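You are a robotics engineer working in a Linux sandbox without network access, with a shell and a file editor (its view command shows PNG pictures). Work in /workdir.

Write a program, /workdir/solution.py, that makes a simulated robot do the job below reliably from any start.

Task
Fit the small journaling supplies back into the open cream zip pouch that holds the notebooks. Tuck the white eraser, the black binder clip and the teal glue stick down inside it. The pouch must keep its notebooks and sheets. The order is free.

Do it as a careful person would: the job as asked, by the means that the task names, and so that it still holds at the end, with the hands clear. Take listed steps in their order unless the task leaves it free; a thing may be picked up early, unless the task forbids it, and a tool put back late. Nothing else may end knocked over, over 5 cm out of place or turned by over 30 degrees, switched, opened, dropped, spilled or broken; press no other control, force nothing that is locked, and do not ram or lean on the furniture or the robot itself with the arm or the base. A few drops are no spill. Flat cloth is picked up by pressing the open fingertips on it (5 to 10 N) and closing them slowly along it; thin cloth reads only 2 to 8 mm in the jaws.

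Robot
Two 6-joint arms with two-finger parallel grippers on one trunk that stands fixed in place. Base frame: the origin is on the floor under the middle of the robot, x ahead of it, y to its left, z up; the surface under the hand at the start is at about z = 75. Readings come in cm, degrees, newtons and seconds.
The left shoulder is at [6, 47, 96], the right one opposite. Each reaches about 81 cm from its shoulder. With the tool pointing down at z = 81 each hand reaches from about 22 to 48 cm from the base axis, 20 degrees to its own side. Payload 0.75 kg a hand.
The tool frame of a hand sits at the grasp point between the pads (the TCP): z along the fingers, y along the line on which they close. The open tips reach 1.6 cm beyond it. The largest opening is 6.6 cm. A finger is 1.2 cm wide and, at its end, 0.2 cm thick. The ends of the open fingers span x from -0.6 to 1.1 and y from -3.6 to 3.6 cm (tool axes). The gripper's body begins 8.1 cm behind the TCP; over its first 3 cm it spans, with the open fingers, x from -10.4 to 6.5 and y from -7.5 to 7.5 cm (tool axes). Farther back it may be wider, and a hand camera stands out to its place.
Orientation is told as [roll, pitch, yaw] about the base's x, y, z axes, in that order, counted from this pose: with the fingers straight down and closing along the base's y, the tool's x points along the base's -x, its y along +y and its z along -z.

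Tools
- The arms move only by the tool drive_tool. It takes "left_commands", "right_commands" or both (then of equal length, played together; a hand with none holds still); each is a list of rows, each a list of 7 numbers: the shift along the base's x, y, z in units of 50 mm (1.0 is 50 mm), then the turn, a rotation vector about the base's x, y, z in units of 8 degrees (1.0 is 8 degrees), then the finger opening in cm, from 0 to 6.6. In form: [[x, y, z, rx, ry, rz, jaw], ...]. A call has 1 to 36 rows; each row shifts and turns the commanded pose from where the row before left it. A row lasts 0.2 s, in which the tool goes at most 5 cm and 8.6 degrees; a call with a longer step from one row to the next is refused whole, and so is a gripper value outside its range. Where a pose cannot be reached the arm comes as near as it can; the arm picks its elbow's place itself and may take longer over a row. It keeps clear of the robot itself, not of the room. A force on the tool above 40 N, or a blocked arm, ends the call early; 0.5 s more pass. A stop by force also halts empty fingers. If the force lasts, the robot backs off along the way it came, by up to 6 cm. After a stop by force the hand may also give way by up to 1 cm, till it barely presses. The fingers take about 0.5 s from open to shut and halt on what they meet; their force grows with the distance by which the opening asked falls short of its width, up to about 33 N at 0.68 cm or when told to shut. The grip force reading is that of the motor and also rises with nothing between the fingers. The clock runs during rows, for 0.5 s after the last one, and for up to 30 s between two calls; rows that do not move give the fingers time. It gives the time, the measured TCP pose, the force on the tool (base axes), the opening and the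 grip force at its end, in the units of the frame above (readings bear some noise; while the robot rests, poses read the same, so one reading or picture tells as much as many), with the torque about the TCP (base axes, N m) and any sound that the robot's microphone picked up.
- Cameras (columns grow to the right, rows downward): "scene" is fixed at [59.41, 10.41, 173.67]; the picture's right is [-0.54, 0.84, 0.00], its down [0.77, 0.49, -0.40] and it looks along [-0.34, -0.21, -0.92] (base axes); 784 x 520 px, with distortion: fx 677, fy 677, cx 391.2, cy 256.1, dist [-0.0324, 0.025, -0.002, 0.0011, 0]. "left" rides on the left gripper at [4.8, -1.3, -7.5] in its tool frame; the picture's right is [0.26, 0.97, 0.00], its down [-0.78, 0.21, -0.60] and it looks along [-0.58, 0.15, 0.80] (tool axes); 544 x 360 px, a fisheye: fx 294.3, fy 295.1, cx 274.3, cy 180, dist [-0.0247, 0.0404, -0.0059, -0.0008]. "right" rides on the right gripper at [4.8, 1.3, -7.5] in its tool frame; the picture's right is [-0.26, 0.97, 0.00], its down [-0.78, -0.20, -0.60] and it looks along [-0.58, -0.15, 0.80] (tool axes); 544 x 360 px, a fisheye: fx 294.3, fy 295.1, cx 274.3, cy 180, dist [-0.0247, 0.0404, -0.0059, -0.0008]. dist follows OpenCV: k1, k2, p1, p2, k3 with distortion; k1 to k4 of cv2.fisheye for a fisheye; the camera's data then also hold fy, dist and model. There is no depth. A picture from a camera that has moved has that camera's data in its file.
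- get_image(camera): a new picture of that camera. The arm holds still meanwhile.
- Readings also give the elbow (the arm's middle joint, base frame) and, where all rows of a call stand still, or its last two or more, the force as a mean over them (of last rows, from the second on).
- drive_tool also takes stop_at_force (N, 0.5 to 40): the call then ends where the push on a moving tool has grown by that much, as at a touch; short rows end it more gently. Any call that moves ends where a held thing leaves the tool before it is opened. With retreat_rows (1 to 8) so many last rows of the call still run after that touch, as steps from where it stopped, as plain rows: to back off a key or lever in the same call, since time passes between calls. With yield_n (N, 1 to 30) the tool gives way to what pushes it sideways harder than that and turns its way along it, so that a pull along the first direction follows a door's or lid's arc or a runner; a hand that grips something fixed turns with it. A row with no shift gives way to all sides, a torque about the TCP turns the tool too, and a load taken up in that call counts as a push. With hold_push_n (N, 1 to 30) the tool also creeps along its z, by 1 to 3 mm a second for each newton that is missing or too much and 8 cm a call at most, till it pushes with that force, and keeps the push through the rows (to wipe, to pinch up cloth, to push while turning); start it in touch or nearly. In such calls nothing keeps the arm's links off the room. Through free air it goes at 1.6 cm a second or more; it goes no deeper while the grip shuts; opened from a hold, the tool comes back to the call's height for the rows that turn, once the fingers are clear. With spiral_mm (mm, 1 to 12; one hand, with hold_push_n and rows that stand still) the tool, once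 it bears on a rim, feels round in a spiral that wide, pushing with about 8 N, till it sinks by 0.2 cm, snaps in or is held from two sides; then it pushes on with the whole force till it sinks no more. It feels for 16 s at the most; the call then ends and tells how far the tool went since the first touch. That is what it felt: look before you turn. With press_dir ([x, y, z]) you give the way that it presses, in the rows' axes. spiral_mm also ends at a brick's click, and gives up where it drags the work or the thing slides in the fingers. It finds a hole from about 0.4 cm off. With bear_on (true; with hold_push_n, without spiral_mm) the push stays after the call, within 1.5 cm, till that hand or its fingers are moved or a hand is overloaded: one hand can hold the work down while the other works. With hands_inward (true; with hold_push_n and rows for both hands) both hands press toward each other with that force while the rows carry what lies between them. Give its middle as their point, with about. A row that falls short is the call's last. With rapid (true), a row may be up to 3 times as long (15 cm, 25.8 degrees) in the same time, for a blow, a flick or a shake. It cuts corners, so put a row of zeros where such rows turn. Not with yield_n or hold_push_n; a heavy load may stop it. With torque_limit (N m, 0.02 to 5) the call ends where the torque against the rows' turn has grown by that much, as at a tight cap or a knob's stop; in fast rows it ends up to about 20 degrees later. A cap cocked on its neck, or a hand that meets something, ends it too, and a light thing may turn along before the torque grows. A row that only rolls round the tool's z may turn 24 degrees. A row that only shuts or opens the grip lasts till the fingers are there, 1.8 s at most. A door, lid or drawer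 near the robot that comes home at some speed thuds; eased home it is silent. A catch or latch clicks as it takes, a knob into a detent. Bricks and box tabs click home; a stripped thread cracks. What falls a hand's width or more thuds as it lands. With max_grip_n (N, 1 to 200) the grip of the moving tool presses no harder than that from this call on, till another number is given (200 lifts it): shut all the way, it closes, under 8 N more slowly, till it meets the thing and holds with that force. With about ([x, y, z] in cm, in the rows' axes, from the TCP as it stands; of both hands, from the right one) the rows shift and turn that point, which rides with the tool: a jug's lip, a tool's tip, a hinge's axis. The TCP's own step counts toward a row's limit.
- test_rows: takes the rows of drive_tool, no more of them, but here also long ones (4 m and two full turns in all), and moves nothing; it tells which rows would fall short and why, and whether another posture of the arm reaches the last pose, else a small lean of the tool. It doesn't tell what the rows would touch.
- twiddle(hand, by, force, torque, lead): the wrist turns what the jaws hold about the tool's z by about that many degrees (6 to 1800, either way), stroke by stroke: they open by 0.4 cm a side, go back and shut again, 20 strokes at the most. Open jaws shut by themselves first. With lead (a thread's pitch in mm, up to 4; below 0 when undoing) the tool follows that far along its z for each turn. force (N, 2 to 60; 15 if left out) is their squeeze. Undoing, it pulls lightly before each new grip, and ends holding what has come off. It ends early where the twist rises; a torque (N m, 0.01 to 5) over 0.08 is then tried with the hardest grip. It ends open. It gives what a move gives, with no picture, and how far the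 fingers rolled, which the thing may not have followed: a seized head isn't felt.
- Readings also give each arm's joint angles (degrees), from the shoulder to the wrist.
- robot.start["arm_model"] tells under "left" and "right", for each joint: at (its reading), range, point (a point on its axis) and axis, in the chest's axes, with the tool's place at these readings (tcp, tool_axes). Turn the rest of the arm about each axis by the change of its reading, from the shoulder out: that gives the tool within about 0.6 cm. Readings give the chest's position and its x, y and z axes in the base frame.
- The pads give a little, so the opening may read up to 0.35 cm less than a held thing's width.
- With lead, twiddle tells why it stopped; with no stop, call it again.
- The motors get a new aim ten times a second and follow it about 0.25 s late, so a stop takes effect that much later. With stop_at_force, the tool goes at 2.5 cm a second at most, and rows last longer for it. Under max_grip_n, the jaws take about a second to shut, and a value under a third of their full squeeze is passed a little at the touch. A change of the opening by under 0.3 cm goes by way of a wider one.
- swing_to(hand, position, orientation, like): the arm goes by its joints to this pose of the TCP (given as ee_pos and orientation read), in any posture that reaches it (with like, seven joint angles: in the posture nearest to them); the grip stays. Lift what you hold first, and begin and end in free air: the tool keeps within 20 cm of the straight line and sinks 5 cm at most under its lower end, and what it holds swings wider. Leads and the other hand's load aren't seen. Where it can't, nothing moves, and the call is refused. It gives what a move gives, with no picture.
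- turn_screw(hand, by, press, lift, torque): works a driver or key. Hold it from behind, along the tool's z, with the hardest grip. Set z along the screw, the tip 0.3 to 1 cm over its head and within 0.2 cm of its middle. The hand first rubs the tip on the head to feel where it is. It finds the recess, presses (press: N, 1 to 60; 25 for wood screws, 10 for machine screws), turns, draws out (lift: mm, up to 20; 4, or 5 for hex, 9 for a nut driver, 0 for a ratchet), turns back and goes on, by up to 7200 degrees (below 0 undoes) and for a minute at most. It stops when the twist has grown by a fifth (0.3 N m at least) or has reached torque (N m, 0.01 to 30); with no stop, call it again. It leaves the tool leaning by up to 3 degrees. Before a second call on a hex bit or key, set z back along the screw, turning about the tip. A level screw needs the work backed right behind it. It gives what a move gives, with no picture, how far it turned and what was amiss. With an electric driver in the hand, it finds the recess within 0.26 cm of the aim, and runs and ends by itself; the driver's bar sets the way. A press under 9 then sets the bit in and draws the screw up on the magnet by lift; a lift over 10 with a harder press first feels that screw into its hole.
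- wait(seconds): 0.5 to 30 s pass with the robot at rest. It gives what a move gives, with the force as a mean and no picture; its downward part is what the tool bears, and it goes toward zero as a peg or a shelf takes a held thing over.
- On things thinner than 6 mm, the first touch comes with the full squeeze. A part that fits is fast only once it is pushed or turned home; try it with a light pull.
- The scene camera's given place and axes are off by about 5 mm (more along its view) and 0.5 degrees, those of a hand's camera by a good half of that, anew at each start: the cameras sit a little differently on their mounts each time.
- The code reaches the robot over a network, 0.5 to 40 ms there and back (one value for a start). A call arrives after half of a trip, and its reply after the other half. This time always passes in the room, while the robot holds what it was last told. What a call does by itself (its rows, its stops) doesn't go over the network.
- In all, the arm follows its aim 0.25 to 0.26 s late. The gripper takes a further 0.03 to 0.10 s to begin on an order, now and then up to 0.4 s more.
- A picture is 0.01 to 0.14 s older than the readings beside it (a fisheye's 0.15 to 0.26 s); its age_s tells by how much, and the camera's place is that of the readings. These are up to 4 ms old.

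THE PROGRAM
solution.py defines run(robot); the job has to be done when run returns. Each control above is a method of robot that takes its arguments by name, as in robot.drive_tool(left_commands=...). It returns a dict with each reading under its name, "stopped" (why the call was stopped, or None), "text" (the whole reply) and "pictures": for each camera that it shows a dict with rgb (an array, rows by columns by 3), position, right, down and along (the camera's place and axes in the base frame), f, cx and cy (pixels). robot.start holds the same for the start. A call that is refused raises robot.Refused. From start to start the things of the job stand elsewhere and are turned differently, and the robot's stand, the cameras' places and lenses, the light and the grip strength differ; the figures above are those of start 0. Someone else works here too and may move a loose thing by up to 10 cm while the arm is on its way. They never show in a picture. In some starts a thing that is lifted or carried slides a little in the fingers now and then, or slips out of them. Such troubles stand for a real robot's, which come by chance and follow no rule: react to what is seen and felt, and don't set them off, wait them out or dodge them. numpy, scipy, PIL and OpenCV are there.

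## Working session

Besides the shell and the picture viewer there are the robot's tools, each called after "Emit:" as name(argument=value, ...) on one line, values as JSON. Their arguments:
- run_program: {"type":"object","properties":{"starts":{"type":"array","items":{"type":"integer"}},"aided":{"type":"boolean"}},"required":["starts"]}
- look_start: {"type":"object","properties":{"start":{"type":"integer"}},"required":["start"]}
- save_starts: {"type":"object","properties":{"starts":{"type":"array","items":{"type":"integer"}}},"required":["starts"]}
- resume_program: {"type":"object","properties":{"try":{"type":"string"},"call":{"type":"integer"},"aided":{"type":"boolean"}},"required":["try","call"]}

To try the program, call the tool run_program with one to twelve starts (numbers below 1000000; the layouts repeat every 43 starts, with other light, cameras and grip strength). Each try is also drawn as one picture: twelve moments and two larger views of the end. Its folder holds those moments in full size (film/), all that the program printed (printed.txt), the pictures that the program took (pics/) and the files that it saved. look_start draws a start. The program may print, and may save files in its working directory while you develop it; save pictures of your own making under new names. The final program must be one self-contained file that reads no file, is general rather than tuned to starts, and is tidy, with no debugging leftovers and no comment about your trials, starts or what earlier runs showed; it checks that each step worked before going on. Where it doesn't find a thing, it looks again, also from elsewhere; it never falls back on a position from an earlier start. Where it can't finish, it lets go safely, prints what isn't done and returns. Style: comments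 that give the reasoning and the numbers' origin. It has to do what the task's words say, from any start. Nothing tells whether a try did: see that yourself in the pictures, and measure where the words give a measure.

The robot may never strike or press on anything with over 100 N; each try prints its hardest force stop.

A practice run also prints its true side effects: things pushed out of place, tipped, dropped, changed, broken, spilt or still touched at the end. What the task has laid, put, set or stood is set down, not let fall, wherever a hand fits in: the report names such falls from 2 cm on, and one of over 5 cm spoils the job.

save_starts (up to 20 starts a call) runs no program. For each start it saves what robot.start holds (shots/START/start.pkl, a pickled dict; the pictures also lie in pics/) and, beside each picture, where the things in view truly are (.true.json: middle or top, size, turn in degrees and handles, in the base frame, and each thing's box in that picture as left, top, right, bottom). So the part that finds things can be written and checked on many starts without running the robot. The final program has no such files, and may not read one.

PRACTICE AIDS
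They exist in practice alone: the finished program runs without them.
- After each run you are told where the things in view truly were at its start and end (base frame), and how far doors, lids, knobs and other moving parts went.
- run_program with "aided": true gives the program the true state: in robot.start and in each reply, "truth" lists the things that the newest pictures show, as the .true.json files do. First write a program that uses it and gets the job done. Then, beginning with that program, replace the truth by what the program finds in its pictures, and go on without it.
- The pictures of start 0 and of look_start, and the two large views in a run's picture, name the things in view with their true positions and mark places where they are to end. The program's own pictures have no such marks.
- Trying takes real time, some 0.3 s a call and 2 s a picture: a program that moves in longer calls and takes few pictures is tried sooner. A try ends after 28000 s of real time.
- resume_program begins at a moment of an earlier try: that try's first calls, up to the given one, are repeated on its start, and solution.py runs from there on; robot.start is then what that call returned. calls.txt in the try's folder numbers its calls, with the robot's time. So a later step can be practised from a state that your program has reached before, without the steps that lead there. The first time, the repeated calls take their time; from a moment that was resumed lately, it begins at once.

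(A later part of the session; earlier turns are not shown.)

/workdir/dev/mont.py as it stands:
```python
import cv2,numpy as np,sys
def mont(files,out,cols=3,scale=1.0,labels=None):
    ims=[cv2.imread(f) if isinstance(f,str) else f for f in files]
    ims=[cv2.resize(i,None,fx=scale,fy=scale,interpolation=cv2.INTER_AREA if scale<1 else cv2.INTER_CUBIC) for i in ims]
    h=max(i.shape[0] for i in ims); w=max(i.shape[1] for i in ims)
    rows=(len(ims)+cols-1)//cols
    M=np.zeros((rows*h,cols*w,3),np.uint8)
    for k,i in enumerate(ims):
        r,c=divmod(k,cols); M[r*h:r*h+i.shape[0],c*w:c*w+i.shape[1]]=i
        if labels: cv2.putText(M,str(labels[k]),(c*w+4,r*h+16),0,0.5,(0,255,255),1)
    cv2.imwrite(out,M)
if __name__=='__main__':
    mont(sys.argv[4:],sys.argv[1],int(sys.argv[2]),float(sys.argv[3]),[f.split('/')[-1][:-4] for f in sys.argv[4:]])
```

```bash
cd /workdir && cat parts/50_job.py
```

```text
# ---------------------------------------------------------------- grasps

class Trouble(Exception):
    """A step did not work; the job tidies up and tries again."""


class Impasse(Trouble):
    """Trouble that another try is unlikely to cure."""


def standing(pose):
    return abs(pose.axes[2, 0]) > 0.7


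def on_edge(supply, pose):
    return supply is ERASER and abs(pose.axes[2, 1]) > 0.9


def same_all_round(supply, pose):
    return supply is GLUE and standing(pose)


def agree(supply, one, other):
    """Whether two cameras tell the same pose, given their errors. The eraser's ends are alike."""
    angle = angle_between(one.axes[:, 0], other.axes[:, 0])
    return np.linalg.norm(one.origin - other.origin) < 4 and (angle < 20 or supply is ERASER and angle > 160)


class Grasp:
    """A way to take a thing: the tool's pose, the opening, and how awkward it is."""

    def __init__(self, pose, opening, cost, back):
        self.pose, self.opening, self.cost = pose, opening, cost
        self.back = back    # from the grasp to where the approach begins


def grasps(supply, pose, for_pouch):
    """The grasps of a thing at this pose.

    The gaps in the pouch are slits, so each thing has to go in end first, hanging below the
    fingers. One that lies is taken at its near end with the hand tilted by about 40 degrees;
    rolled over and tilted by 50, the hand then holds it upright and its camera looks down.
    Grasps that are not for the pouch only serve to move a thing to a better place."""
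    length = supply.size[0]
    if standing(pose):
        headings = range(0, 360, 10) if supply is GLUE else bearing(pose.axes[:, 1]) + np.array([76, 90, 104, 256, 270, 284])
        # Tilted by 58 degrees, the hand reaches farther but hangs 4.3 cm below the pads.
        tilts = [(50, 0)] + ([(58, 3)] * (supply is GLUE) if for_pouch else [(20, 2), (0, 2)])
        for heading, (tilt, cost) in product(headings, tilts):
            # 1 cm below the top the pads lie on the cap's straight side, and stay above the rim later.
            tcp = pose.origin + (length / 2 - 1.0) * UP + 0.05 * level(heading)
            yield Grasp(Pose(tcp, hand_axes(heading, tilt, tilt > 45)), OPEN, cost, 6 * UP)
        return
    if for_pouch and on_edge(supply, pose):    # held by its broad faces, it would stand across the slit
        return
    if for_pouch:    # the glue stick by its cap, past the rounded end; the clip by its spine, so the thin handles lead
        end = length / 2 - (0.6 if supply is CLIP else 1.25)    # any nearer the end, a long thing works its way out
        holds = [(0, -end, 0)] + [(180, end, 0)] * (supply is ERASER)
        tilts, leans, skews = ((38, 0), (32, 3)), [0], (0, -14, 14)
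    else:
        holds = [(flip, along, abs(along)) for flip, along in product((0, 180), [-1.8] if supply is CLIP else [0, -1.8, 1.8])]
        # Close beside the pouch there is no room for the hand's wide rail; the clip then just fits the jaws lengthwise.
        holds += [(90, 0, 15), (270, 0, 15)] * (supply is CLIP)
        tilts, leans = ((15, 0), (0, 1), (30, 1), (-15, 3), (45, 8)), (0, -12, 12)
        skews = (0, -14, 14) + (-30, 30) * (supply is not CLIP)    # the jaws turn it square as they shut
    for (flip, along, risk), (tilt, cost), skew, lean, spare in product(holds, tilts, skews, leans, (3.8, 2.0)):
        if flip % 180 and (lean or spare < 3):    # a raised fingertip would pass over the wire
            continue
        heading = pose.heading + flip + skew
        opening = min(OPEN, supply.extent(pose.axes, level(heading - skew + 90)) + spare)
        axes = turn(level(heading) * lean) @ hand_axes(heading, tilt)
        tcp = pose.place([along, 0, 0]) - axes @ [0.35, 0, 1.0]    # the middle of the pads' last 1.2 cm
        tips = grid_points([-0.2, 1.0], [-opening / 2, opening / 2], [1.6]) @ axes.T
        yield Grasp(Pose(at_height(tcp, TABLE + 0.1 - tips[:, 2].min()), axes), opening,
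                    cost + risk + abs(skew) / (2 if for_pouch else 4) + abs(lean) + 3 * (3.8 - spare),
                    5 * UP - level(heading) * max(tilt, 0) / 12)    # so that the camera keeps the thing in view


class Load:
    """A thing in the jaws; its pose is in tool axes."""

    def __init__(self, supply, pose):
        self.supply, self.pose = supply, pose
        self.corners = pose.place(supply.corners)
        self.down = pose.axes[:, 0] * np.sign(pose.axes[:, 0] @ pose.origin)
        self.foot = pose.origin + self.down * supply.size[0] / 2
        # How the hand has to tilt, and to lean sideways, for the thing to hang upright.
        self.tilt, self.lean = bearing([self.down[2], -self.down[0]]), np.degrees(np.arcsin(self.down[1]))


# ---------------------------------------------------------------- the job

POUCH_QUALITY = 0.3    # the least that its rim gets in a clear view
WELL_IN = 35    # the table's edge can lie as far out as x = 21, with a gap to the floor behind it
# Where to look from above when the scene camera gives no lead: some 12 cm show between the fingers.
SURVEY = grid_points((24, 36, 48), (0, 14, -14, 28, -28, 42, -42), [TABLE + 1])

# Where the foot of each thing enters the mouth, and where it then goes down, in the pouch's frame.
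# The notebooks fill the middle. The glue stick fits the gap between their near ends (x = -7.2)
# and the beak; on the way it passes over a tab that stands 0.6 cm proud. The flat things fit
# between the notebooks (y = -2.3) and the loose sheets along the right wall, which give way
# when the foot pushes them from inside. A foot higher than -0.3 would pass over the rim.
# They enter over the yellow notebook and take their height from it; the grey one is 0.45 cm lower,
# and they drop by as much to catch the sheets' tops.
# Pushed 1 cm too far, they drag the wall down with them, and the whole pouch leans or topples.
ROUTES = {GLUE: np.array([(-5.2, 0.2, -0.6), (-8.25, 0.2, -1.05)]),
          ERASER: np.array([(2.2, 0.1, -1.2), (2.2, -3.3, -1.75)]),
          CLIP: np.array([(-1.2, -0.2, -1.4), (-1.2, -2.9, -1.85)])}
HOP = 0.45    # the flat things cross the notebooks this far above them
HOVER = np.array([-4.5, 0.2, 1.3])    # with the foot here, a third of the rim shows past the fingers
# Once in its gap, a thing goes back toward the books by this much. The wall under the beak slopes
# inward, and the glue stick would drag it down; rubber clings to canvas. The clip stays out, or a
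# corner of its 3.2 cm wide body would come to rest on the grey notebook.
SNUG = {GLUE: 0.6, ERASER: 0.3, CLIP: 0}
# The fingertips' way from over the yellow notebook to the right wall, 0.6 cm above the books.
STROKE = [(-1.8, 0.4, 1.0), (-1.8, 0.4, -1.05), (-1.8, -2.8, -1.05), (-1.8, -2.8, -1.6)]
FINGERTIP = np.array([-0.2, 0, 1.6])    # its lower edge, in tool axes


class Job:
    def __init__(self, robot):
        self.robot = robot
        self.arms = [Arm(robot, "left"), Arm(robot, "right")]
        self.pouch, self.pouch_missing = None, False
        self.upright = None    # the pouch as it was first seen
        self.left_out = list(ROUTES)
        self.on_table = {}    # supply: the pose at which it was last seen
        self.failed_grasps, self.moved = [], []
        self.hangings = {}    # kept, since they take long to work out
        self.scene = None
        self.random = np.random.default_rng(0)

    # ------------------------------------------------------------ finding

    def look_at_scene(self):
        for arm in self.arms:
            if not arm.load:
                arm.park()
        self.scene = Picture(self.robot.get_image(camera="scene")["pictures"]["scene"])

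    def look_down(self, spot):
        """A picture of this spot from as close as a hand can safely get.

        It looks aslant by some 25 degrees, since the lamp is mirrored in what lies right below,
        and each time from another side, in case something was in the way."""
        choices = []
        free = [arm for arm in self.arms if not arm.load]
        for arm, swivel, (tilt, camera_up) in product(free, range(-90, 91, 30), ((0, False), (50, True))):
            axes = hand_axes(bearing(spot - arm.shoulder) + swivel, tilt, camera_up)
            pose = Pose(UP * (CLEAR_HEIGHT - arm.lowest(Pose(np.zeros(3), axes))), axes)
            camera = pose @ arm.mount
            ray = camera.axes @ [0, -0.25, 1]    # the fingers hide the picture's lower half
            ray *= (spot[2] - camera.origin[2]) / ray[2]
            pose = pose.shifted(spot - camera.origin - ray)
            if arm.ease(pose) > 0 and pose.origin[0] > 15:
                effort = np.abs(arm.inverse(pose) - arm.q).max() / 60 + abs(swivel) / 60 - min(arm.ease(pose), 15) / 5
                choices.append((effort + self.random.uniform(0, 2) + 4 * (arm.miss(pose) < 6), arm, pose))
        if choices:
            _, arm, pose = min(choices, key=lambda choice: choice[0])
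            arm.jaw = OPEN
            self.travel(arm, pose)
            return arm.look()

    def find_pouch(self):
        pictures = chain([self.scene], (self.look_down(at_height(spot + 10 * AHEAD, RIM)) for spot in SURVEY[-7:]))
        for picture in filter(None, pictures):
            found = search(picture, POUCH_SHAPE, POUCH_REST, 2, 3000)
            if self.pouch:    # once its mouth is bent, it may match as well the wrong way round
                found = [seen for seen in found if abs(wrap(seen.pose.heading - self.pouch.heading)) < 110]
                found.append(refit(picture, POUCH_SHAPE, self.pouch, 0.5, 0.1, 0.1, 2))
            seen = max(found, key=lambda seen: seen.quality)
            self.pouch_missing = seen.quality < POUCH_QUALITY
            if not self.pouch_missing:
                self.pouch = Pose.upright(at_height(seen.pose.origin, RIM), seen.pose.heading)
                self.upright = self.upright or self.pouch
                return
        raise Impasse("the pouch is not to be seen")

    def candidates(self, picture, supply, expected=()):
        """Sightings of a supply, the best first, set level on the table. Not in or on the pouch.

        Next to glare or to the robot's grey plate a thing has no relief; where it is expected it needs none."""
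        found = []
        for rank, rest in enumerate(supply.rests):
            for seen in search(picture, supply.shape, rest, 2 if rank else 5):
                ray = seen.pose.origin - picture.camera.origin
                spot = picture.camera.origin + ray * (rest.origin[2] - picture.camera.origin[2]) / ray[2]
                spin = 0 if same_all_round(supply, rest) else (seen.pose @ rest.inverse()).heading
                seen.pose = Pose.upright(at_height(spot, 0), spin) @ rest
                seen.quality -= 0.08 * (supply is ERASER and rank == 1)    # flat or on edge, it looks much the same
                if any(agree(supply, pose, seen.pose) for pose in expected):
                    seen.relief = max(seen.relief, 0.4)
                sight = np.linspace(spot, spot + ray * (BOOKS - spot[2]) / ray[2], 8)
                if (min(block.distance(spot) for block in [PLATFORM, *pouch_blocks(self.pouch)]) > 0.5
                        and pouch_blocks(self.pouch)[0].distance(sight) > -0.3
                        and min(np.linalg.norm(spot - arm.shoulder) for arm in self.arms) < 76):
                    found.append(seen)
        return sorted(filter(supply.likely, found), key=lambda seen: -seen.quality - seen.relief / 2)

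    def glare(self):
        """Where the lamp's reflection blinds the scene camera."""
        ground = grid_points(np.arange(20, 60), np.arange(-35, 35), [TABLE]).reshape(40, 70, 3)
        brightness = cv2.blur(sample(self.scene.rgb, self.scene.pixels(ground)).min(-1), (7, 7))
        return ground.reshape(-1, 3)[brightness.argmax()]

    def locate(self, supply, only_near=None):
        """The supply's pose on the table, or None. only_near is a place in the pouch's frame.

        Leads come from the scene camera; only a hand's close look is believed."""
        self.look_at_scene()
        self.find_pouch()
        from_scene = self.candidates(self.scene, supply)
        sure = [seen.pose for seen in from_scene[:1] if supply.certain(seen)]
        leads = [pose.origin for pose in sure]
        if only_near:
            leads.append(self.pouch.place(only_near))
        else:
            leads += [pose.origin for other, pose in self.on_table.items() if other is supply]
            leads += [self.glare(), *(seen.pose.origin for seen in from_scene[:3]), *SURVEY]
        visited = []
        while leads and len(visited) < len(SURVEY) + 9:
            spot = leads.pop(0)
            if sum(np.linalg.norm((spot - other)[:2]) < 5 for other in visited) > 1:
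                continue
            visited.append(spot)
            picture = self.look_down(spot)
            for seen in self.candidates(picture, supply, sure)[:1] if picture else []:
                agrees = any(agree(supply, pose, seen.pose) for pose in sure)
                if (agrees or supply.certain(seen)) and np.linalg.norm((seen.pose.origin - spot)[:2]) < 10:
                    self.on_table = {other: self.sharpened(other, near.pose) for other in self.left_out if other is not supply
                                     for near in self.candidates(picture, other)[:1] if other.certain(near)}
                    return self.sharpened(supply, seen.pose)
                leads.insert(0, seen.pose.origin)
                if supply.certain(seen):    # but at the picture's edge, where the lens places it poorly
                    sure.append(seen.pose)
        return None

    def sharpened(self, supply, pose):
        """A hand's camera places a thing up to 3 cm off; the scene camera, if it shows it, half that."""
        seen = fit(self.scene, supply.shape, pose, np.diag([1.4, 1.4, 0.1]), [3 * UP])
        return Pose(at_height(seen.pose.origin, pose.origin[2]), pose.axes) if supply.certain(seen) else pose

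    # ------------------------------------------------------------ planning

    def clearance(self, points):
        things = [Block(pose, -supply.size / 2, supply.size / 2) for supply, pose in self.on_table.items()]
        return min(block.distance(points) for block in [PLATFORM, *pouch_blocks(self.pouch), *things])

    def comfort(self, arm, grasp):
        """How much room the joints and the hand have all along the approach; None if too little."""
        start = grasp.pose.shifted(grasp.back)
        ease = min(arm.ease(grasp.pose), arm.ease(start), arm.ease(arm.raised(start)) + 6)
        if ease < 3:
            return None
        outline = np.vstack([HAND_BODY, finger_points(grasp.opening)])
        swept = np.vstack([grasp.pose.shifted(shift).place(outline) for shift in (0, grasp.back / 2, grasp.back, 4 * UP)])
        room = self.clearance(swept)
        cramped = max(0, 1.6 - PLATFORM.distance(swept))    # within about 1 cm of its own plate the robot goes no farther
        # From one side the window's glare may hide a thing that shows well from another.
< truncated lines 262-390 >
... to 0.35 cm
            raise Trouble("the grip is not sound")
        arm.load, arm.source = Load(supply, held), arm.pose
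        self.failed_grasps.pop()
        self.lift(arm)

    def lift(self, arm):
        """Off the table and, if there is room, in from its edge before the hand goes any higher."""
        outline = arm.pose.place(np.vstack([HAND_BODY, finger_points(arm.gap), arm.load.corners])) + 3 * UP
        shift = 0 * AHEAD
        while (arm.pose.place(arm.load.pose.origin) + shift)[0] < WELL_IN:
            if self.clearance(outline + shift + AHEAD) < 0.6 or arm.ease(arm.pose.shifted(shift + AHEAD + 3 * UP)) < 0:
                break
            shift += AHEAD
        arm.line(arm.pose.shifted(1.5 * UP), arm.pose.shifted(3 * UP + shift), step=1)
        self.check_grip(arm)

    def let_go(self, arm):
        """Open just enough to free the thing, and draw back along the fingers."""
        arm.load = None
        arm.set_jaws(min(OPEN, arm.gap + 0.9))
        back = -arm.pose.axes[:, 2]
        arm.line(arm.pose.shifted(2 * back + UP), arm.pose.shifted(3 * back + 5 * UP), step=1)
        arm.jaw = OPEN

    def set_down(self, arm, goal):
        self.travel(arm, goal.shifted(2 * UP))
        arm.line(goal.shifted(-2 * UP), step=0.5, give=0.6)
        self.let_go(arm)

    def fetch(self, supply):
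        """The arm that now holds the supply ready for the pouch, or None if it only moved it."""
        if not (pose := self.locate(supply)):
            raise Impasse("it is not to be seen")
        direct = self.plans(supply, pose, True)
        good_enough = 12 - 10 * self.moved.count(supply)    # of 35 for the most comfortable grasp
        move = None if direct and direct[0][0] > good_enough else self.plan_move(supply, pose)
        if move:
            arm, grasp, there = move
            self.take(supply, pose, arm, grasp)
            self.set_down(arm, there)
            self.moved.append(supply)
            return None
        if not direct:
            raise Impasse("no hand can get at it")
        _, arm, grasp = direct[0]
        self.take(supply, pose, arm, grasp)
        return arm

    def check_load(self, arm, picture):
        """It may have slid or turned in the jaws: see where it is now.

        It shows nearly end on, so a fit from one start may lose its far end behind the near one.
        Of the glossy clip too little shows to tell a turn; between the flat pads it hardly turns."""
        self.check_grip(arm)
        load, supply, axes, picture = arm.load, arm.load.supply, arm.pose.axes.T, picture.unmasked()
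        swings = [(0, 0)] if supply is CLIP else product(range(-10, 11, 5), range(-8, 9, 4) if supply is GLUE else [0])
        guesses = [Pose(np.zeros(3), turn(LEFT * tilt + np.cross(load.down, LEFT) * lean)) @ load.pose for tilt, lean in swings]
        doubts = axes * [[0.4], [0.2], [0.4]], axes * {GLUE: [[2], [3], [2]], ERASER: [[1], [3], [1]], CLIP: 1}[supply]

        def merit(seen):
            # The round cap alone matches nearly as well as the whole stick, so a turn has to be earned.
            turned = angle_between((arm.pose @ load.pose).axes[:, 0], seen.pose.axes[:, 0])
            return (seen.quality - 0.7 * supply.quality) * seen.length - 0.06 * turned * (supply is GLUE)

        seen = max((fit(picture, supply.held_shape, arm.pose @ guess, *doubts, 2000) for guess in guesses), key=merit)
        if seen.quality > 0.75 * supply.quality:
            arm.load = Load(supply, arm.pose.inverse() @ seen.pose)

    def better_view(self, arm, picture, pouch):
        """The hand's pose, a little shifted, from which the most of the rim shows."""
        room = cv2.distanceTransform(np.pad(np.uint8(picture.free[1:-1, 1:-1]), 1), cv2.DIST_L2, 3)
        shifts = grid_points(range(-6, 7), range(-6, 7), (0, 2))
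        pixels = picture.pixels(pouch.place([*RIM_LEFT, *RIM_RIGHT]) - shifts[:, None])
        merits = np.minimum(sample(room, pixels) / 10, 1).mean(1) - 0.015 * np.linalg.norm(shifts, axis=1)
        poses = (arm.pose.shifted(shift) for shift in shifts[np.argsort(-merits)])
        return next((pose for pose in poses if arm.ease(pose) > 0), arm.pose)

    def reckon(self, arm, seen):
        """The pouch's pose in this arm's own reckoning, which is some degrees and centimetres off.

        The seen tilt, and most of the turn, is the wrist's error. It is undone about the load's
        foot, whose place in the pouch's frame the picture tells truly."""
        foot = arm.pose.place(arm.load.foot)
        heading = self.pouch.heading + 0.3 * wrap(seen.heading - self.pouch.heading)
        return Pose.upright(foot - turn(UP * heading) @ seen.local(foot), heading)

    def sight_pouch(self, arm):
        """Bring the load over the mouth. Gives the tool's axes for the way in, and the pouch's pose."""
        for attempt in range(4):
            if not (hanging := self.hanging(arm, arm.load)):
                raise Impasse("the pouch is out of this arm's reach")
            axes = hanging[1]
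            self.travel(arm, self.lookout(arm.load, axes))
            picture = arm.look()
            seen = refit(picture, POUCH_SHAPE, self.pouch, 1.3, 0.8, 2.5, 2.5, 8000)
            if seen.in_view < 0.9:
                arm.line(self.better_view(arm, picture, seen.pose), step=2)
                seen = refit(arm.look(), POUCH_SHAPE, seen.pose, 0.6, 0.6, 2, 2, 8000)
            if seen.quality > POUCH_QUALITY and seen.in_view > 0.6:
                # The arm's error changes by a centimetre on the way there, so look once more.
                # A flat load hangs a little beyond the yellow notebook, so as not to hide it.
                flat = arm.load.supply is not GLUE
                beyond = level(bearing(axes[:, 2])) * (0.5 + 0.3 * attempt) * flat
                hover = Pose(self.reckon(arm, seen.pose).place(HOVER) + beyond - axes @ arm.load.foot, axes)
                arm.line(hover.shifted(2 * UP), hover, step=1.5)
                picture = arm.look()
                assumed = arm.load.down
                self.check_load(arm, picture)
                if angle_between(arm.load.down, assumed) > 7 and attempt == 0:
                    continue
                # The mouth is all parallel lines, so a fit from one start may settle on the wrong ones.
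                guesses = (seen.pose.shifted(seen.pose.axes[:, 1] * across) for across in (-1, 0, 1))
                seen = max((fit(picture, POUCH_SHAPE, guess, 0.7 * np.eye(3), np.diag([1.5, 1.5, 2]), 5000) for guess in guesses),
                           key=lambda seen: seen.quality * max(seen.in_view, 0.3) - 0.15 * seen.in_view)
                # Quality is marked down where under 30 % shows; a flat load hides the sharpest part.
                clear = seen.quality > POUCH_QUALITY * np.clip(seen.in_view / 0.3, 0.5, 1) * (0.7 if flat else 1.1)
                if clear and (pose := centred_on_books(picture, seen.pose) if flat else seen.pose):
                    return axes, self.reckon(arm, pose)
            self.look_at_scene()
            self.find_pouch()
        raise Trouble("the pouch does not show clearly")

    def straighten(self, arm):
        """If the mouth has only gone sideways, the pouch leans, and a push from above would upset it.
        Nudge it upright from outside with the load's foot."""
        along, lean, _ = self.upright.local(self.pouch.origin)
        if 2 < abs(lean) < 7 and abs(along) < 1.5:
            axes, pouch = self.sight_pouch(arm)
            clear, wall = 6.5 * np.sign(lean), 3.6 * np.sign(lean)
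            for y, z in ((clear, 1.3), (clear, -4), (wall - lean, -4), (clear - lean, -3), (clear - lean, 2)):
                arm.creep(Pose(pouch.place([-1, y, z]) - axes @ arm.load.foot, axes))
            self.pouch = self.upright

    def tuck(self, arm):
        """Lead the load's foot into the mouth, across the tops of the books, and down beside them."""
        supply = arm.load.supply
        entry, spot = ROUTES[supply]
        onward = level(bearing(spot - entry))
        axes, pouch = self.sight_pouch(arm)

        def foot_at(place):
            return Pose(pouch.place(place) - axes @ arm.load.foot, axes)

        def foot():
            return pouch.local(arm.pose.place(arm.load.foot))

        def feel(place):
            """By how much the books are higher here than they seemed."""
            # The shoulder's arc draws the foot back by 0.4 cm on its way down; sticking, it lags by up to 0.9.
            arm.creep(foot_at(at_height(place, 0.7)).shifted(0.4 * level(bearing(pouch.origin - arm.shoulder))))
            return -np.inf if arm.bob(books - 2.8 - foot()[2], give=0.85) else foot()[2] - books

        # The picture tells the height only to about 1 cm, so the foot feels for the books.
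        books = entry[2] - HOP
        error = feel(entry)
        if supply is CLIP:    # its thin wire may have missed the yellow notebook, and would then drag it along
            arm.hop(1.5)
            error = max(error, feel(entry + 0.9 * onward))
        if abs(error) > 1.9:
            raise Trouble("the notebooks are not where they seemed")
        sight = axes @ (arm.load.foot - arm.mount.origin)    # what the picture got wrong lies along this line
        pouch = pouch.shifted(sight * error / sight[2])
        arm.hop(max(HOP, books - foot()[2]))
        for _ in range(5 if supply is GLUE else 4):
            self.check_grip(arm)
            arm.creep(foot_at(spot))
            if arm.bob(min(spot[2], -1.2) - 1.6 - foot()[2], give=0.5):
                break
            spot = at_height(spot + 0.4 * onward, min(foot()[2] + HOP, -0.8))
            arm.hop(HOP)
        else:
            arm.creep(foot_at(at_height(entry, -0.6)))
            raise Trouble("it finds no gap")
        hang = (axes @ arm.load.foot)[2]
        if supply is GLUE:
            for attempt in range(3):
                back = spot - SNUG[GLUE] * (1 + attempt / 2) * onward
                arm.line(foot_at(at_height(back, min(-3.6, foot()[2]))), step=0.7)
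                arm.line(foot_at(at_height(back, 0.5 - 0.3 * attempt + hang)), step=0.6, give=1.1)
                if foot()[2] > -5:    # less than half in, it would fall over
                    raise Trouble("it meets something in the gap")
                if self.sinks(arm):
                    break
                arm.set_jaws(0)
        else:
            arm.line(foot_at(at_height(spot - SNUG[supply] * onward, -0.5 + hang)), step=0.4, give=0.9)
            # The clip's thick body may stay wedged at the rim, and would turn aside if the jaws felt for it.
            if supply is CLIP or not self.sinks(arm):
                self.poke(arm)
        self.let_go(arm)
        for _ in range(2 * (supply is CLIP)):
            if not self.clip_on_books():
                break
            self.stroke(arm, [Pose(pouch.place(place) - axes @ FINGERTIP, axes) for place in STROKE])

    def sinks(self, arm):
        """Open the jaws, and feel whether the load has slid down out of them."""
        width = arm.gap
        arm.set_jaws(width + 0.9)
        arm.set_jaws(max(0, width - 0.9))
        return arm.gap < max(0.6, width - 0.5)

    def poke(self, arm):
        """Push a thing that the rim has caught on down, with the fingertips on its top."""
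        arm.set_jaws(arm.gap + 0.9)
        arm.bob(3)
        arm.set_jaws(0.8)
        arm.bob(-4, give=0.8)

    def clip_on_books(self):
        """Whether the clip's black body has fallen over the pale top of the notebook beside the yellow one."""
        self.look_at_scene()
        self.find_pouch()
        mouth = grid_points(np.arange(-5.5, 3, 0.2), np.arange(-30, 20) / 10, [BOOKS - RIM]).reshape(-1, 50, 3)
        colours = sample(self.scene.layer(0.8)[0], self.scene.pixels(self.pouch.place(mouth)))
        yellow = cv2.blur(colours @ YELLOW, (11, 21))[:, 15:].argmax(1) + 15
        brightness = colours[np.arange(len(mouth)), yellow - 13].mean(1)
        return np.ptp(np.percentile(brightness, [8, 70])) > 0.45    # shadows make up to 0.3, a corner of the clip 0.6

    def stroke(self, arm, poses):
        """Sweep the clip off the books with the closed fingertips, so that it drops into its gap."""
        above, start, end, pressed = poses
        arm.jaw = 1.2
        self.travel(arm, above)
        arm.creep(above)
        if not arm.bob((start.origin - arm.pose.origin)[2], give=0.6):
            arm.hop(HOP)
        arm.creep(end)
        arm.bob((pressed.origin - arm.pose.origin)[2], give=0.8)
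        arm.bob(4)

    def confirm(self, supply):
        """The glue stick's cap has to show in the beak. The flat things sink out of sight,
        so they count as in when they do not show on the table, nor beside their way in."""
        if supply is GLUE:
            self.look_at_scene()
            self.find_pouch()
            beak = grid_points(np.arange(-9.5, -6.5, 0.2), np.arange(-1, 1.5, 0.2), [0])
            if (sample(self.scene.layer(0.8)[0], self.scene.pixels(self.pouch.place(beak))[None]) @ TEAL > 0.5).mean() < 0.03:
                raise Trouble("its cap does not show in the pouch")
        elif self.locate(supply, only_near=(ROUTES[supply][0, 0], -8, TABLE + 1 - RIM)):
            raise Trouble("it went down outside the pouch")

    def recover(self):
        for arm in self.arms:
            if not arm.load and arm.jaw < OPEN:
                arm.set_jaws(min(OPEN, max(arm.jaw, arm.gap + 1.5)))
            arm.rise()

    def stow(self, supply):
        """Try up to six times; then put back whatever is still held."""
        hopeless = 0
        for _ in range(6):
            try:
                arm = next((arm for arm in self.arms if arm.load), None) or self.fetch(supply)
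                if arm:
                    self.straighten(arm)
                    self.tuck(arm)
                    self.confirm(supply)
                    self.left_out.remove(supply)
                    return
            except (Trouble, self.robot.Refused) as trouble:
                print(f"{supply.name}: {trouble}")
                self.recover()
                hopeless += isinstance(trouble, Impasse)
                if hopeless == 2:
                    break
        for arm, _ in product(self.arms, range(3)):
            if arm.load:
                with suppress(Trouble, self.robot.Refused):
                    self.set_down(arm, arm.source)


def run(robot):
    job = Job(robot)
    # The glue stick goes first: once the others have pushed the notebooks about, its gap squeezes it out.
    # What fails gets a second round, when the others are out of its way.
    for supply in [GLUE, ERASER, CLIP] * 2:
        if supply in job.left_out and not job.pouch_missing:
            job.stow(supply)
    job.look_at_scene()
    names = ", ".join(supply.name for supply in job.left_out)
    print(f"Not in the pouch: {names}." if names else "All three are in the pouch.")
```

```bash
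cd /workdir && sed -n 258,394p parts/50_job.py; cat build.sh
```

```text
        swept = np.vstack([grasp.pose.shifted(shift).place(outline) for shift in (0, grasp.back / 2, grasp.back, 4 * UP)])
        room = self.clearance(swept)
        cramped = max(0, 1.6 - PLATFORM.distance(swept))    # within about 1 cm of its own plate the robot goes no farther
        # From one side the window's glare may hide a thing that shows well from another.
        failures = sum(alike(failed, grasp.pose, 3, 25) for failed in self.failed_grasps)
        return min(ease, 15) + 8 * min(room, 2.5) - 20 * cramped - grasp.cost - 13 * failures if room > 0.6 else None

    def hanging(self, arm, load):
        """(merit up to 0, tool axes) for holding the load over the pouch; None where the arm cannot.

        The round thing has to hang upright but may face any way, best aslant, where the fingers
        leave most of the mouth in view. The flat ones have to face the wall but may slant along
        it, which brings the wrist up to 6 cm nearer. That matters: with the elbow under 30 degrees,
        friction alone reads as a force stop, and the wrist's error grows well before that."""
        entry, spot = ROUTES[load.supply]
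        best_heading, swivels, slants, strictness = ((55, range(-40, 45, 10), [0], 0.1) if load.supply is GLUE
                                                     else (88, (0, -8, 8, -16), (0, 6, 12, 18), 0.4))
        inward = self.pouch.axes[:, 1] * np.sign(self.pouch.local(arm.shoulder)[0])
        choices = []
        for swivel, slant, steeper in product(swivels, slants, (0, 5)):
            heading = self.pouch.heading - arm.side * (best_heading + swivel)
            axes = (turn(inward * slant) @ turn(level(heading) * load.lean)
                    @ hand_axes(heading, np.clip(load.tilt, 42, 60) + steeper, True))
            poses = [Pose(self.pouch.place(place) - axes @ load.foot, axes)
                     for place in (HOVER + 2 * UP, at_height(entry, 1), at_height(spot, -6.5))]
            ease = min(map(arm.ease, [*poses, self.lookout(load, axes)]))
            elbow = min(arm.inverse(pose)[2] for pose in poses)
            if ease > 1 and elbow > 35:
                choices.append((min(ease - 12, 0) + min(elbow - 52, 0) / 2 - abs(swivel) * strictness - slant / 4 - steeper, axes))
        return max(choices, key=lambda choice: choice[0], default=None)

    def lookout(self, load, axes):
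        """Short of the pouch by so much that its whole mouth shows above the fingers."""
        short = level(bearing(axes[:, 2])) * (10 if load.supply is GLUE else 8)
        return Pose(self.pouch.place([-1.5, 0, CLEAR_HEIGHT - RIM]) - short - axes @ load.foot, axes)

    def plans(self, supply, pose, for_pouch, plain=False):
        """(comfort, arm, grasp), the best first."""
        found = []
        for arm, grasp in product(self.arms, grasps(supply, pose, for_pouch)):
            if plain and grasp.cost > 3:
                continue
            load = Load(supply, grasp.pose.inverse() @ pose)
            key = self.pouch, arm, supply, round(load.tilt / 3)
            if for_pouch and key not in self.hangings:
                self.hangings[key] = self.hanging(arm, load)
            hanging = self.hangings[key] if for_pouch else [0]
            if hanging and (comfort := self.comfort(arm, grasp)) is not None:
                found.append((comfort + hanging[0], arm, grasp))
        return sorted(found, key=lambda plan: -plan[0])

    def free_spots(self, near):
        """Bare table in front of the robot, where the scene picture shows no sharp edge; nearest first."""
        disc = grid_points(np.arange(-4.5, 5, 0.3), np.arange(-4.5, 5, 0.3), [0]).reshape(32, 32, 3)
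        sharpness = np.linalg.norm(self.scene.layer(1.5)[1][..., :2], axis=-1)
        spots = [at_height(near, TABLE), *grid_points(range(27, 44, 4), range(-24, 25, 6), [TABLE])]
        costs = [np.linalg.norm((spot - near)[:2]) / 4 + 150 * (sample(sharpness, self.scene.pixels(spot + disc)) > 0.6).mean()
                 * (np.linalg.norm((spot - near)[:2]) > 3) for spot in spots]
        return [spots[index] for index in np.argsort(costs) if self.clearance(spots[index] + 0.5 * UP) > 6.5]

    def plan_move(self, supply, pose):
        """A grasp, and a pose to set the thing down at from which it can be taken for the pouch.

        An eraser on edge is rolled by 40 degrees, past the 29 at which it topples onto its face."""
        rolls = (40, -40) if on_edge(supply, pose) else [0]
        moves = self.plans(supply, pose, False)
        moves = [plan for arm in self.arms for flip in (True, False)
                 for plan in [plan for plan in moves if plan[1] is arm and (plan[2].pose.axes[:, 1] @ pose.axes[:, 1] > 0) == flip][:2]]
        best = None
        for rank, spot in enumerate(self.free_spots(pose.origin)):
            for spin, roll in product(range(0, 360, 360 if same_all_round(supply, pose) else 30), rolls):
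                target = Pose(at_height(spot, pose.origin[2]), turn(UP * spin) @ pose.axes @ turn(AHEAD * roll))
                for comfort, arm, grasp in moves:
                    there = target @ pose.inverse() @ grasp.pose
                    if roll and there.place(HAND_BODY)[:, 2].min() < TABLE + 2:
                        continue
                    after = self.comfort(arm, Grasp(there, grasp.opening, 0, 4 * UP))
                    if after is not None and (plans := self.plans(supply, target, True, plain=True)):
                        merit = comfort + after + 2 * plans[0][0] - rank / 2 - max(0, WELL_IN - spot[0])
                        if not best or merit > best[0]:
                            best = merit, arm, grasp, there
            if best and rank > 8:
                break
        return best[1:] if best else None

    # ------------------------------------------------------------ handling

    def travel(self, arm, goal):
        for other in self.arms:
            if other is not arm:
                other.park()
        arrived = any(arm.swing(arm.inverse(arm.raised(goal))) for _ in range(3)) and arm.line(goal, step=2)
        self.check_grip(arm)
        if not arrived:
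            raise Trouble("the arm was stopped on its way")

    def check_grip(self, arm):
        if arm.load and arm.gap < 0.6:
            arm.load = None
            raise Trouble("it slipped out of the fingers")

    def take(self, supply, pose, arm, grasp):
        """Close in under the hand's camera, which errs just as the fingers do, and grip."""
        grip = pose.inverse() @ grasp.pose
        self.failed_grasps.append(grasp.pose)    # until the jaws hold it
        arm.jaw = grasp.opening
        self.travel(arm, grasp.pose.shifted(grasp.back))
        planned = pose.origin
        # Once it is found, little is asked: close up, the hand shades it; bare table gets under 0.1.
        for share, doubt, least in ((0.4, 1.5, 0.75 * supply.quality), (0, 0.5, 0.22), (0, 0.3, 0.22)):
            picture, doubts = arm.look(), (doubt, doubt, 1 + doubt, 1 + 4 * doubt, 6000)
            seen = refit(picture, supply.shape, pose, *doubts)
            # With the wrist 8 degrees off, a thing shows 5 cm from its place.
            if seen.quality < least or np.linalg.norm(seen.pose.origin - planned) > 6.5:
                raise Trouble("it is no longer where it was")
            if supply is CLIP and share and grip.axes[0, 2] > 0.4:    # from behind, its handles show plainly
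                if refit(picture, supply.shape, seen.pose @ CLIP_REVERSED, *doubts).quality > seen.quality - 0.05:
                    raise Trouble("it may lie the other way round")
            pose = seen.pose
            goal = (pose @ grip).shifted(share * grasp.back)
            if arm.miss(goal) > 0.3 and not arm.line(goal, step=1.0 if share else 0.4):
                raise Trouble("the fingers met something")
        if not standing(pose):    # the camera's mount may be 0.5 cm off, half the eraser's height
            arm.bob(-0.8, give=0.3)
        arm.set_jaws(0)
        held = arm.pose.inverse() @ pose
        # The jaws draw it to their middle and turn it square to the pads.
        square = np.argmax(np.abs(held.axes[1]))
        twist = (held.axes[1, 0] * np.cross(LEFT, held.axes[:, 0]) if supply is GLUE
                 else np.cross(held.axes[:, square] * np.sign(held.axes[1, square]), LEFT))
        held = Pose(held.origin * [1, 0, 1], turn(np.degrees(twist)) @ held.axes)
        width = supply.size[1 if supply is GLUE else square]
        if not width - 0.65 < arm.gap < width + 0.25:    # the pads give by up to 0.35 cm
            raise Trouble("the grip is not sound")
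        arm.load, arm.source = Load(supply, held), arm.pose
        self.failed_grasps.pop()
        self.lift(arm)
cat /workdir/parts/*.py > /workdir/solution.py; [ "$1" = final ] || cat /workdir/dev/tail.py >> /workdir/solution.py
```

```bash
cd /workdir && cat dev/lib.py | head -40; cat dev/tail.py | head -60; ls runs | tail -5; ls runs/039* | head -30
```

```text
import glob,json,pickle,sys,time
sys.path.insert(0,'/workdir/dev')
for _f in sorted(glob.glob('/workdir/parts/*.py')): exec(compile(open(_f).read(),_f,'exec'))
from mont import mont
from cam import truths
def shot(path):
    p=json.load(open(path+'.json')); p['rgb']=cv2.imread(path+'.png')[...,::-1].copy(); return p
def tool_of(sh,side):
    "tool pose from the camera's pose"
    r=np.array([.26*side,.97,0]); d=np.array([-.78,.205*side,-.6]); a=np.array([-.58,.15*side,.8])
    u,_,v=np.linalg.svd(np.array([r,d,a]).T); mount=Pose([4.83,-1.28*side,-7.54],u@v)
    u,_,v=np.linalg.svd(np.transpose([sh['right'],sh['down'],sh['along']])); return Pose(sh['position'],u@v)@mount.inverse()
def pic(path,gap=None):
    sh=shot(path)
    if 'scene' in path or gap is None: return Picture(sh)
    T=tool_of(sh,1 if 'left' in path else -1); F=finger_points(gap)
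    P=Picture(sh,[T.place(F[F[:,1]*s>0]) for s in (-1,1)]); P.tool=T; return P
def draw(P,shape,pose,size,out=300,also=(),centre=None,text=''):
    c=pose.origin if centre is None else centre
    a,b=P.pixels(c); k=P.pixels_per_cm(c)*size/out
    im=cv2.warpAffine(np.uint8(P.rgb[...,::-1]),np.array([[k,0,a-out/2*k],[0,k,b-out/2*k]]),(out,out),flags=cv2.INTER_CUBIC|cv2.WARP_INVERSE_MAP)
    for p,col in [*((q,(255,128,0)) for q in also),(pose,(0,255,0))]:
        pts=shape.outline(p.local(P.camera.origin),90 if size<16 else 160)[0]
        for u in (P.pixels(p.place(pts))-[a,b])/k+out/2: cv2.circle(im,tuple(np.int32(u*16)),14,col,-1,cv2.LINE_AA,4)
    cv2.putText(im,text,(3,out-5),0,.45,(0,255,255),1)
    return im
def true_pose(t):
    n=t['name']
    if n=='glue stick': return Pose(t['centre'],turn(LEFT*90))
    if n=='canvas zip pouch':
        k=np.array(t['corners']); return Pose.upright(at_height(t['centre'],75),bearing(k[0]-k[1]+k[3]-k[2]))
    return Pose.upright(t['centre'],t['yaw']+(90 if n=='binder clip' else 0))
SH={'glue stick':GLUE_SHAPE,'eraser':ERASER_SHAPE,'binder clip':CLIP_SHAPE,'canvas zip pouch':POUCH_SHAPE}
SUP={s.name:s for s in (GLUE,ERASER,CLIP)}
class Run:
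    def __init__(s,name):
        s.name=name; s.R=pickle.load(open(f'/workdir/runs/{name}/rec.pkl','rb'))
        fs=sorted((f[:-4] for f in glob.glob(f'/workdir/runs/{name}/pics/*.png') if not f.split('/')[-1].startswith('000')),key=lambda f:int(f.split('/')[-1].split('_')[0]))
        s.pics={r['pic']:dict(r,path=f) for r,f in zip([r for r in s.R if r['kind']=='pic'],fs)}
        s.fits=[r for r in s.R if r['kind']=='fit']


# ======== development logging (not part of the solution)
import builtins, pickle, time as _time
_LOG=open('log.txt','w'); _REC=[]; _S={'n':0,'truth':{},'pic':None,'job':None}
def log(*a): builtins.print(*a,file=_LOG,flush=True)
def print(*a): builtins.print(*a); log('!!',*a)
_NAMES={id(GLUE_SHAPE):'glue stick',id(HELD_GLUE_SHAPE):'glue stick',id(ERASER_SHAPE):'eraser',id(HELD_ERASER_SHAPE):'eraser',id(CLIP_SHAPE):'binder clip',id(POUCH_SHAPE):'canvas zip pouch'}
def _pp(p): return (p.origin.copy(),p.axes.copy())
def _tpouch():
    t=_S['truth'].get('canvas zip pouch')
    if t:
        k=np.array(t['corners']); P=Pose.upright(at_height(t['centre'],0),bearing(k[0]-k[1]+k[3]-k[2]))
        if 'TP' not in _S or np.linalg.norm(P.origin-_S['TP'].origin)>1.2: _S['TP']=P; log('  true pouch',P.origin.round(1),round(P.heading))
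        return _S['TP']
def _where(n):
    t=_S['now'].get(n); P=_tpouch()
    return '' if not(t and P) else f"{n[:2]}{P.local(t['centre']).round(1)} t{t.get('tilt')} {t.get('foot_top_z')}"
class _Tipped(Exception): pass
class _Robot:
    def __init__(s,r): s.r=r; s.start=r.start; s.Refused=r.Refused; s.t=0
    def drive_tool(s,**k):
        _S['n']+=1; o=s.r.drive_tool(**k); s.t=o['time_s']
        h='left' if 'left_commands' in k else 'right'; a=[a for a in _S['job'].arms if a.name==h][0]
        _REC.append(dict(kind='drive',n=_S['n'],who=[__import__('sys')._getframe(i).f_code.co_name for i in (2,3,4,5)],rows=len(k[h+'_commands']),cmd=a.commanded.origin.copy(),pos=np.array(o[h+'_ee_pos']),force=np.array(o[h+'_contact_force']),gap=o[h+'_finger_gap'],stop=o['stopped']))
        if o['stopped']: log('STOP',_S['n'],o['stopped'])
        return o
    def get_image(s,camera):
        _S['n']+=1; o=s.r.get_image(camera=camera); _S['pic']=f"{_S['n']:03d}_{camera}"
        _S['now']={t['name']:t for t in o.get('truth',[])}; _S['truth'].update(_S['now'])
        if _S['now'].get('canvas zip pouch',{}).get('centre',[0,0,99])[2]<79: _S['tipped']=_S.get('tipped',0)+1
        if _S.get('tipped',0)>1: log('!! TIPPED'); raise _Tipped
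        arm=[a for a in _S['job'].arms if a.name==camera]
        _REC.append(dict(kind='pic',pic=_S['pic'],truth=_S['now'],gap=arm[0].gap if arm else None,tool=_pp(arm[0].pose) if arm else None,load=(arm[0].load.supply.name,_pp(arm[0].load.pose)) if arm and arm[0].load else None,pouch=_pp(_S['job'].pouch) if _S['job'].pouch else None)); return o
_pinit=Picture.__init__
def _pi(s,*a): _pinit(s,*a); s.name=_S['pic']
Picture.__init__=_pi
_search,_fit=search,fit; _depth=[0]
def search(picture,shape,rest,count,*a):
    _depth[0]+=1; r=_search(picture,shape,rest,count,*a); _depth[0]-=1; n=_NAMES[id(shape)]; t=_S['now'].get(n)
    _REC.append(dict(kind='search',pic=picture.name,name=n,rest=_pp(rest),found=[(_pp(x.pose),x.quality,x.in_view) for x in r]))
    return r
def fit(picture,shape,guess,shifts,turns,effort=3000):
    r=_fit(picture,shape,guess,shifts,turns,effort)
    if not _depth[0]:
        n=_NAMES[id(shape)]; who=__import__('sys')._getframe(1).f_code.co_name; who=__import__('sys')._getframe(2).f_code.co_name if who=='refit' else who
        _REC.append(dict(kind='fit',who=who,pic=picture.name,name=n,guess=_pp(guess),shifts=shifts,turns=turns,effort=effort,pose=_pp(r.pose),q=r.quality,v=r.in_view))
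        if who!='<genexpr>': log(f'  {picture.name} {who} {n[:2]} q{r.quality:.2f} r{r.relief:.2f} v{r.in_view:.2f} d{guess.local(r.pose.origin).round(1)} w{(turn_between(guess.axes,r.pose.axes)@guess.axes).round()}')
    return r
def _wrap(cls,name,before=None,after=None):
    f=getattr(cls,name)
    def g(s,*a,**k):
        if before: before(s,*a,**k)
        r=f(s,*a,**k)
        if after: after(r,s,*a,**k)
        return r
    setattr(cls,name,g)
def _cand(r,s,picture,supply,*a):
    t=_S['now'].get(supply.name)
    log(f'  {picture.name} cand {supply.name[:2]}',' '.join(f"{x.quality:.2f}/{x.relief:.2f}@{x.pose.origin[:2].round().astype(int)}"+('*' if t and np.linalg.norm((x.pose.origin-t['centre'])[:2])<4 else '') for x in r[:3]), f"true {t['centre']} {t['yaw']}" if t and supply is _S.get('sup') else '')
039_start198
039_start199
039_start200
039_start201
039_start202
runs/039_start189:
calls.txt
film
film.png
pics
printed.txt
solution.py

runs/039_start191:
calls.txt
film
film.png
pics
printed.txt
solution.py

runs/039_start192:
calls.txt
film
film.png
pics
printed.txt
solution.py

runs/039_start193:
calls.txt
film
film.png
pics
printed.txt
```

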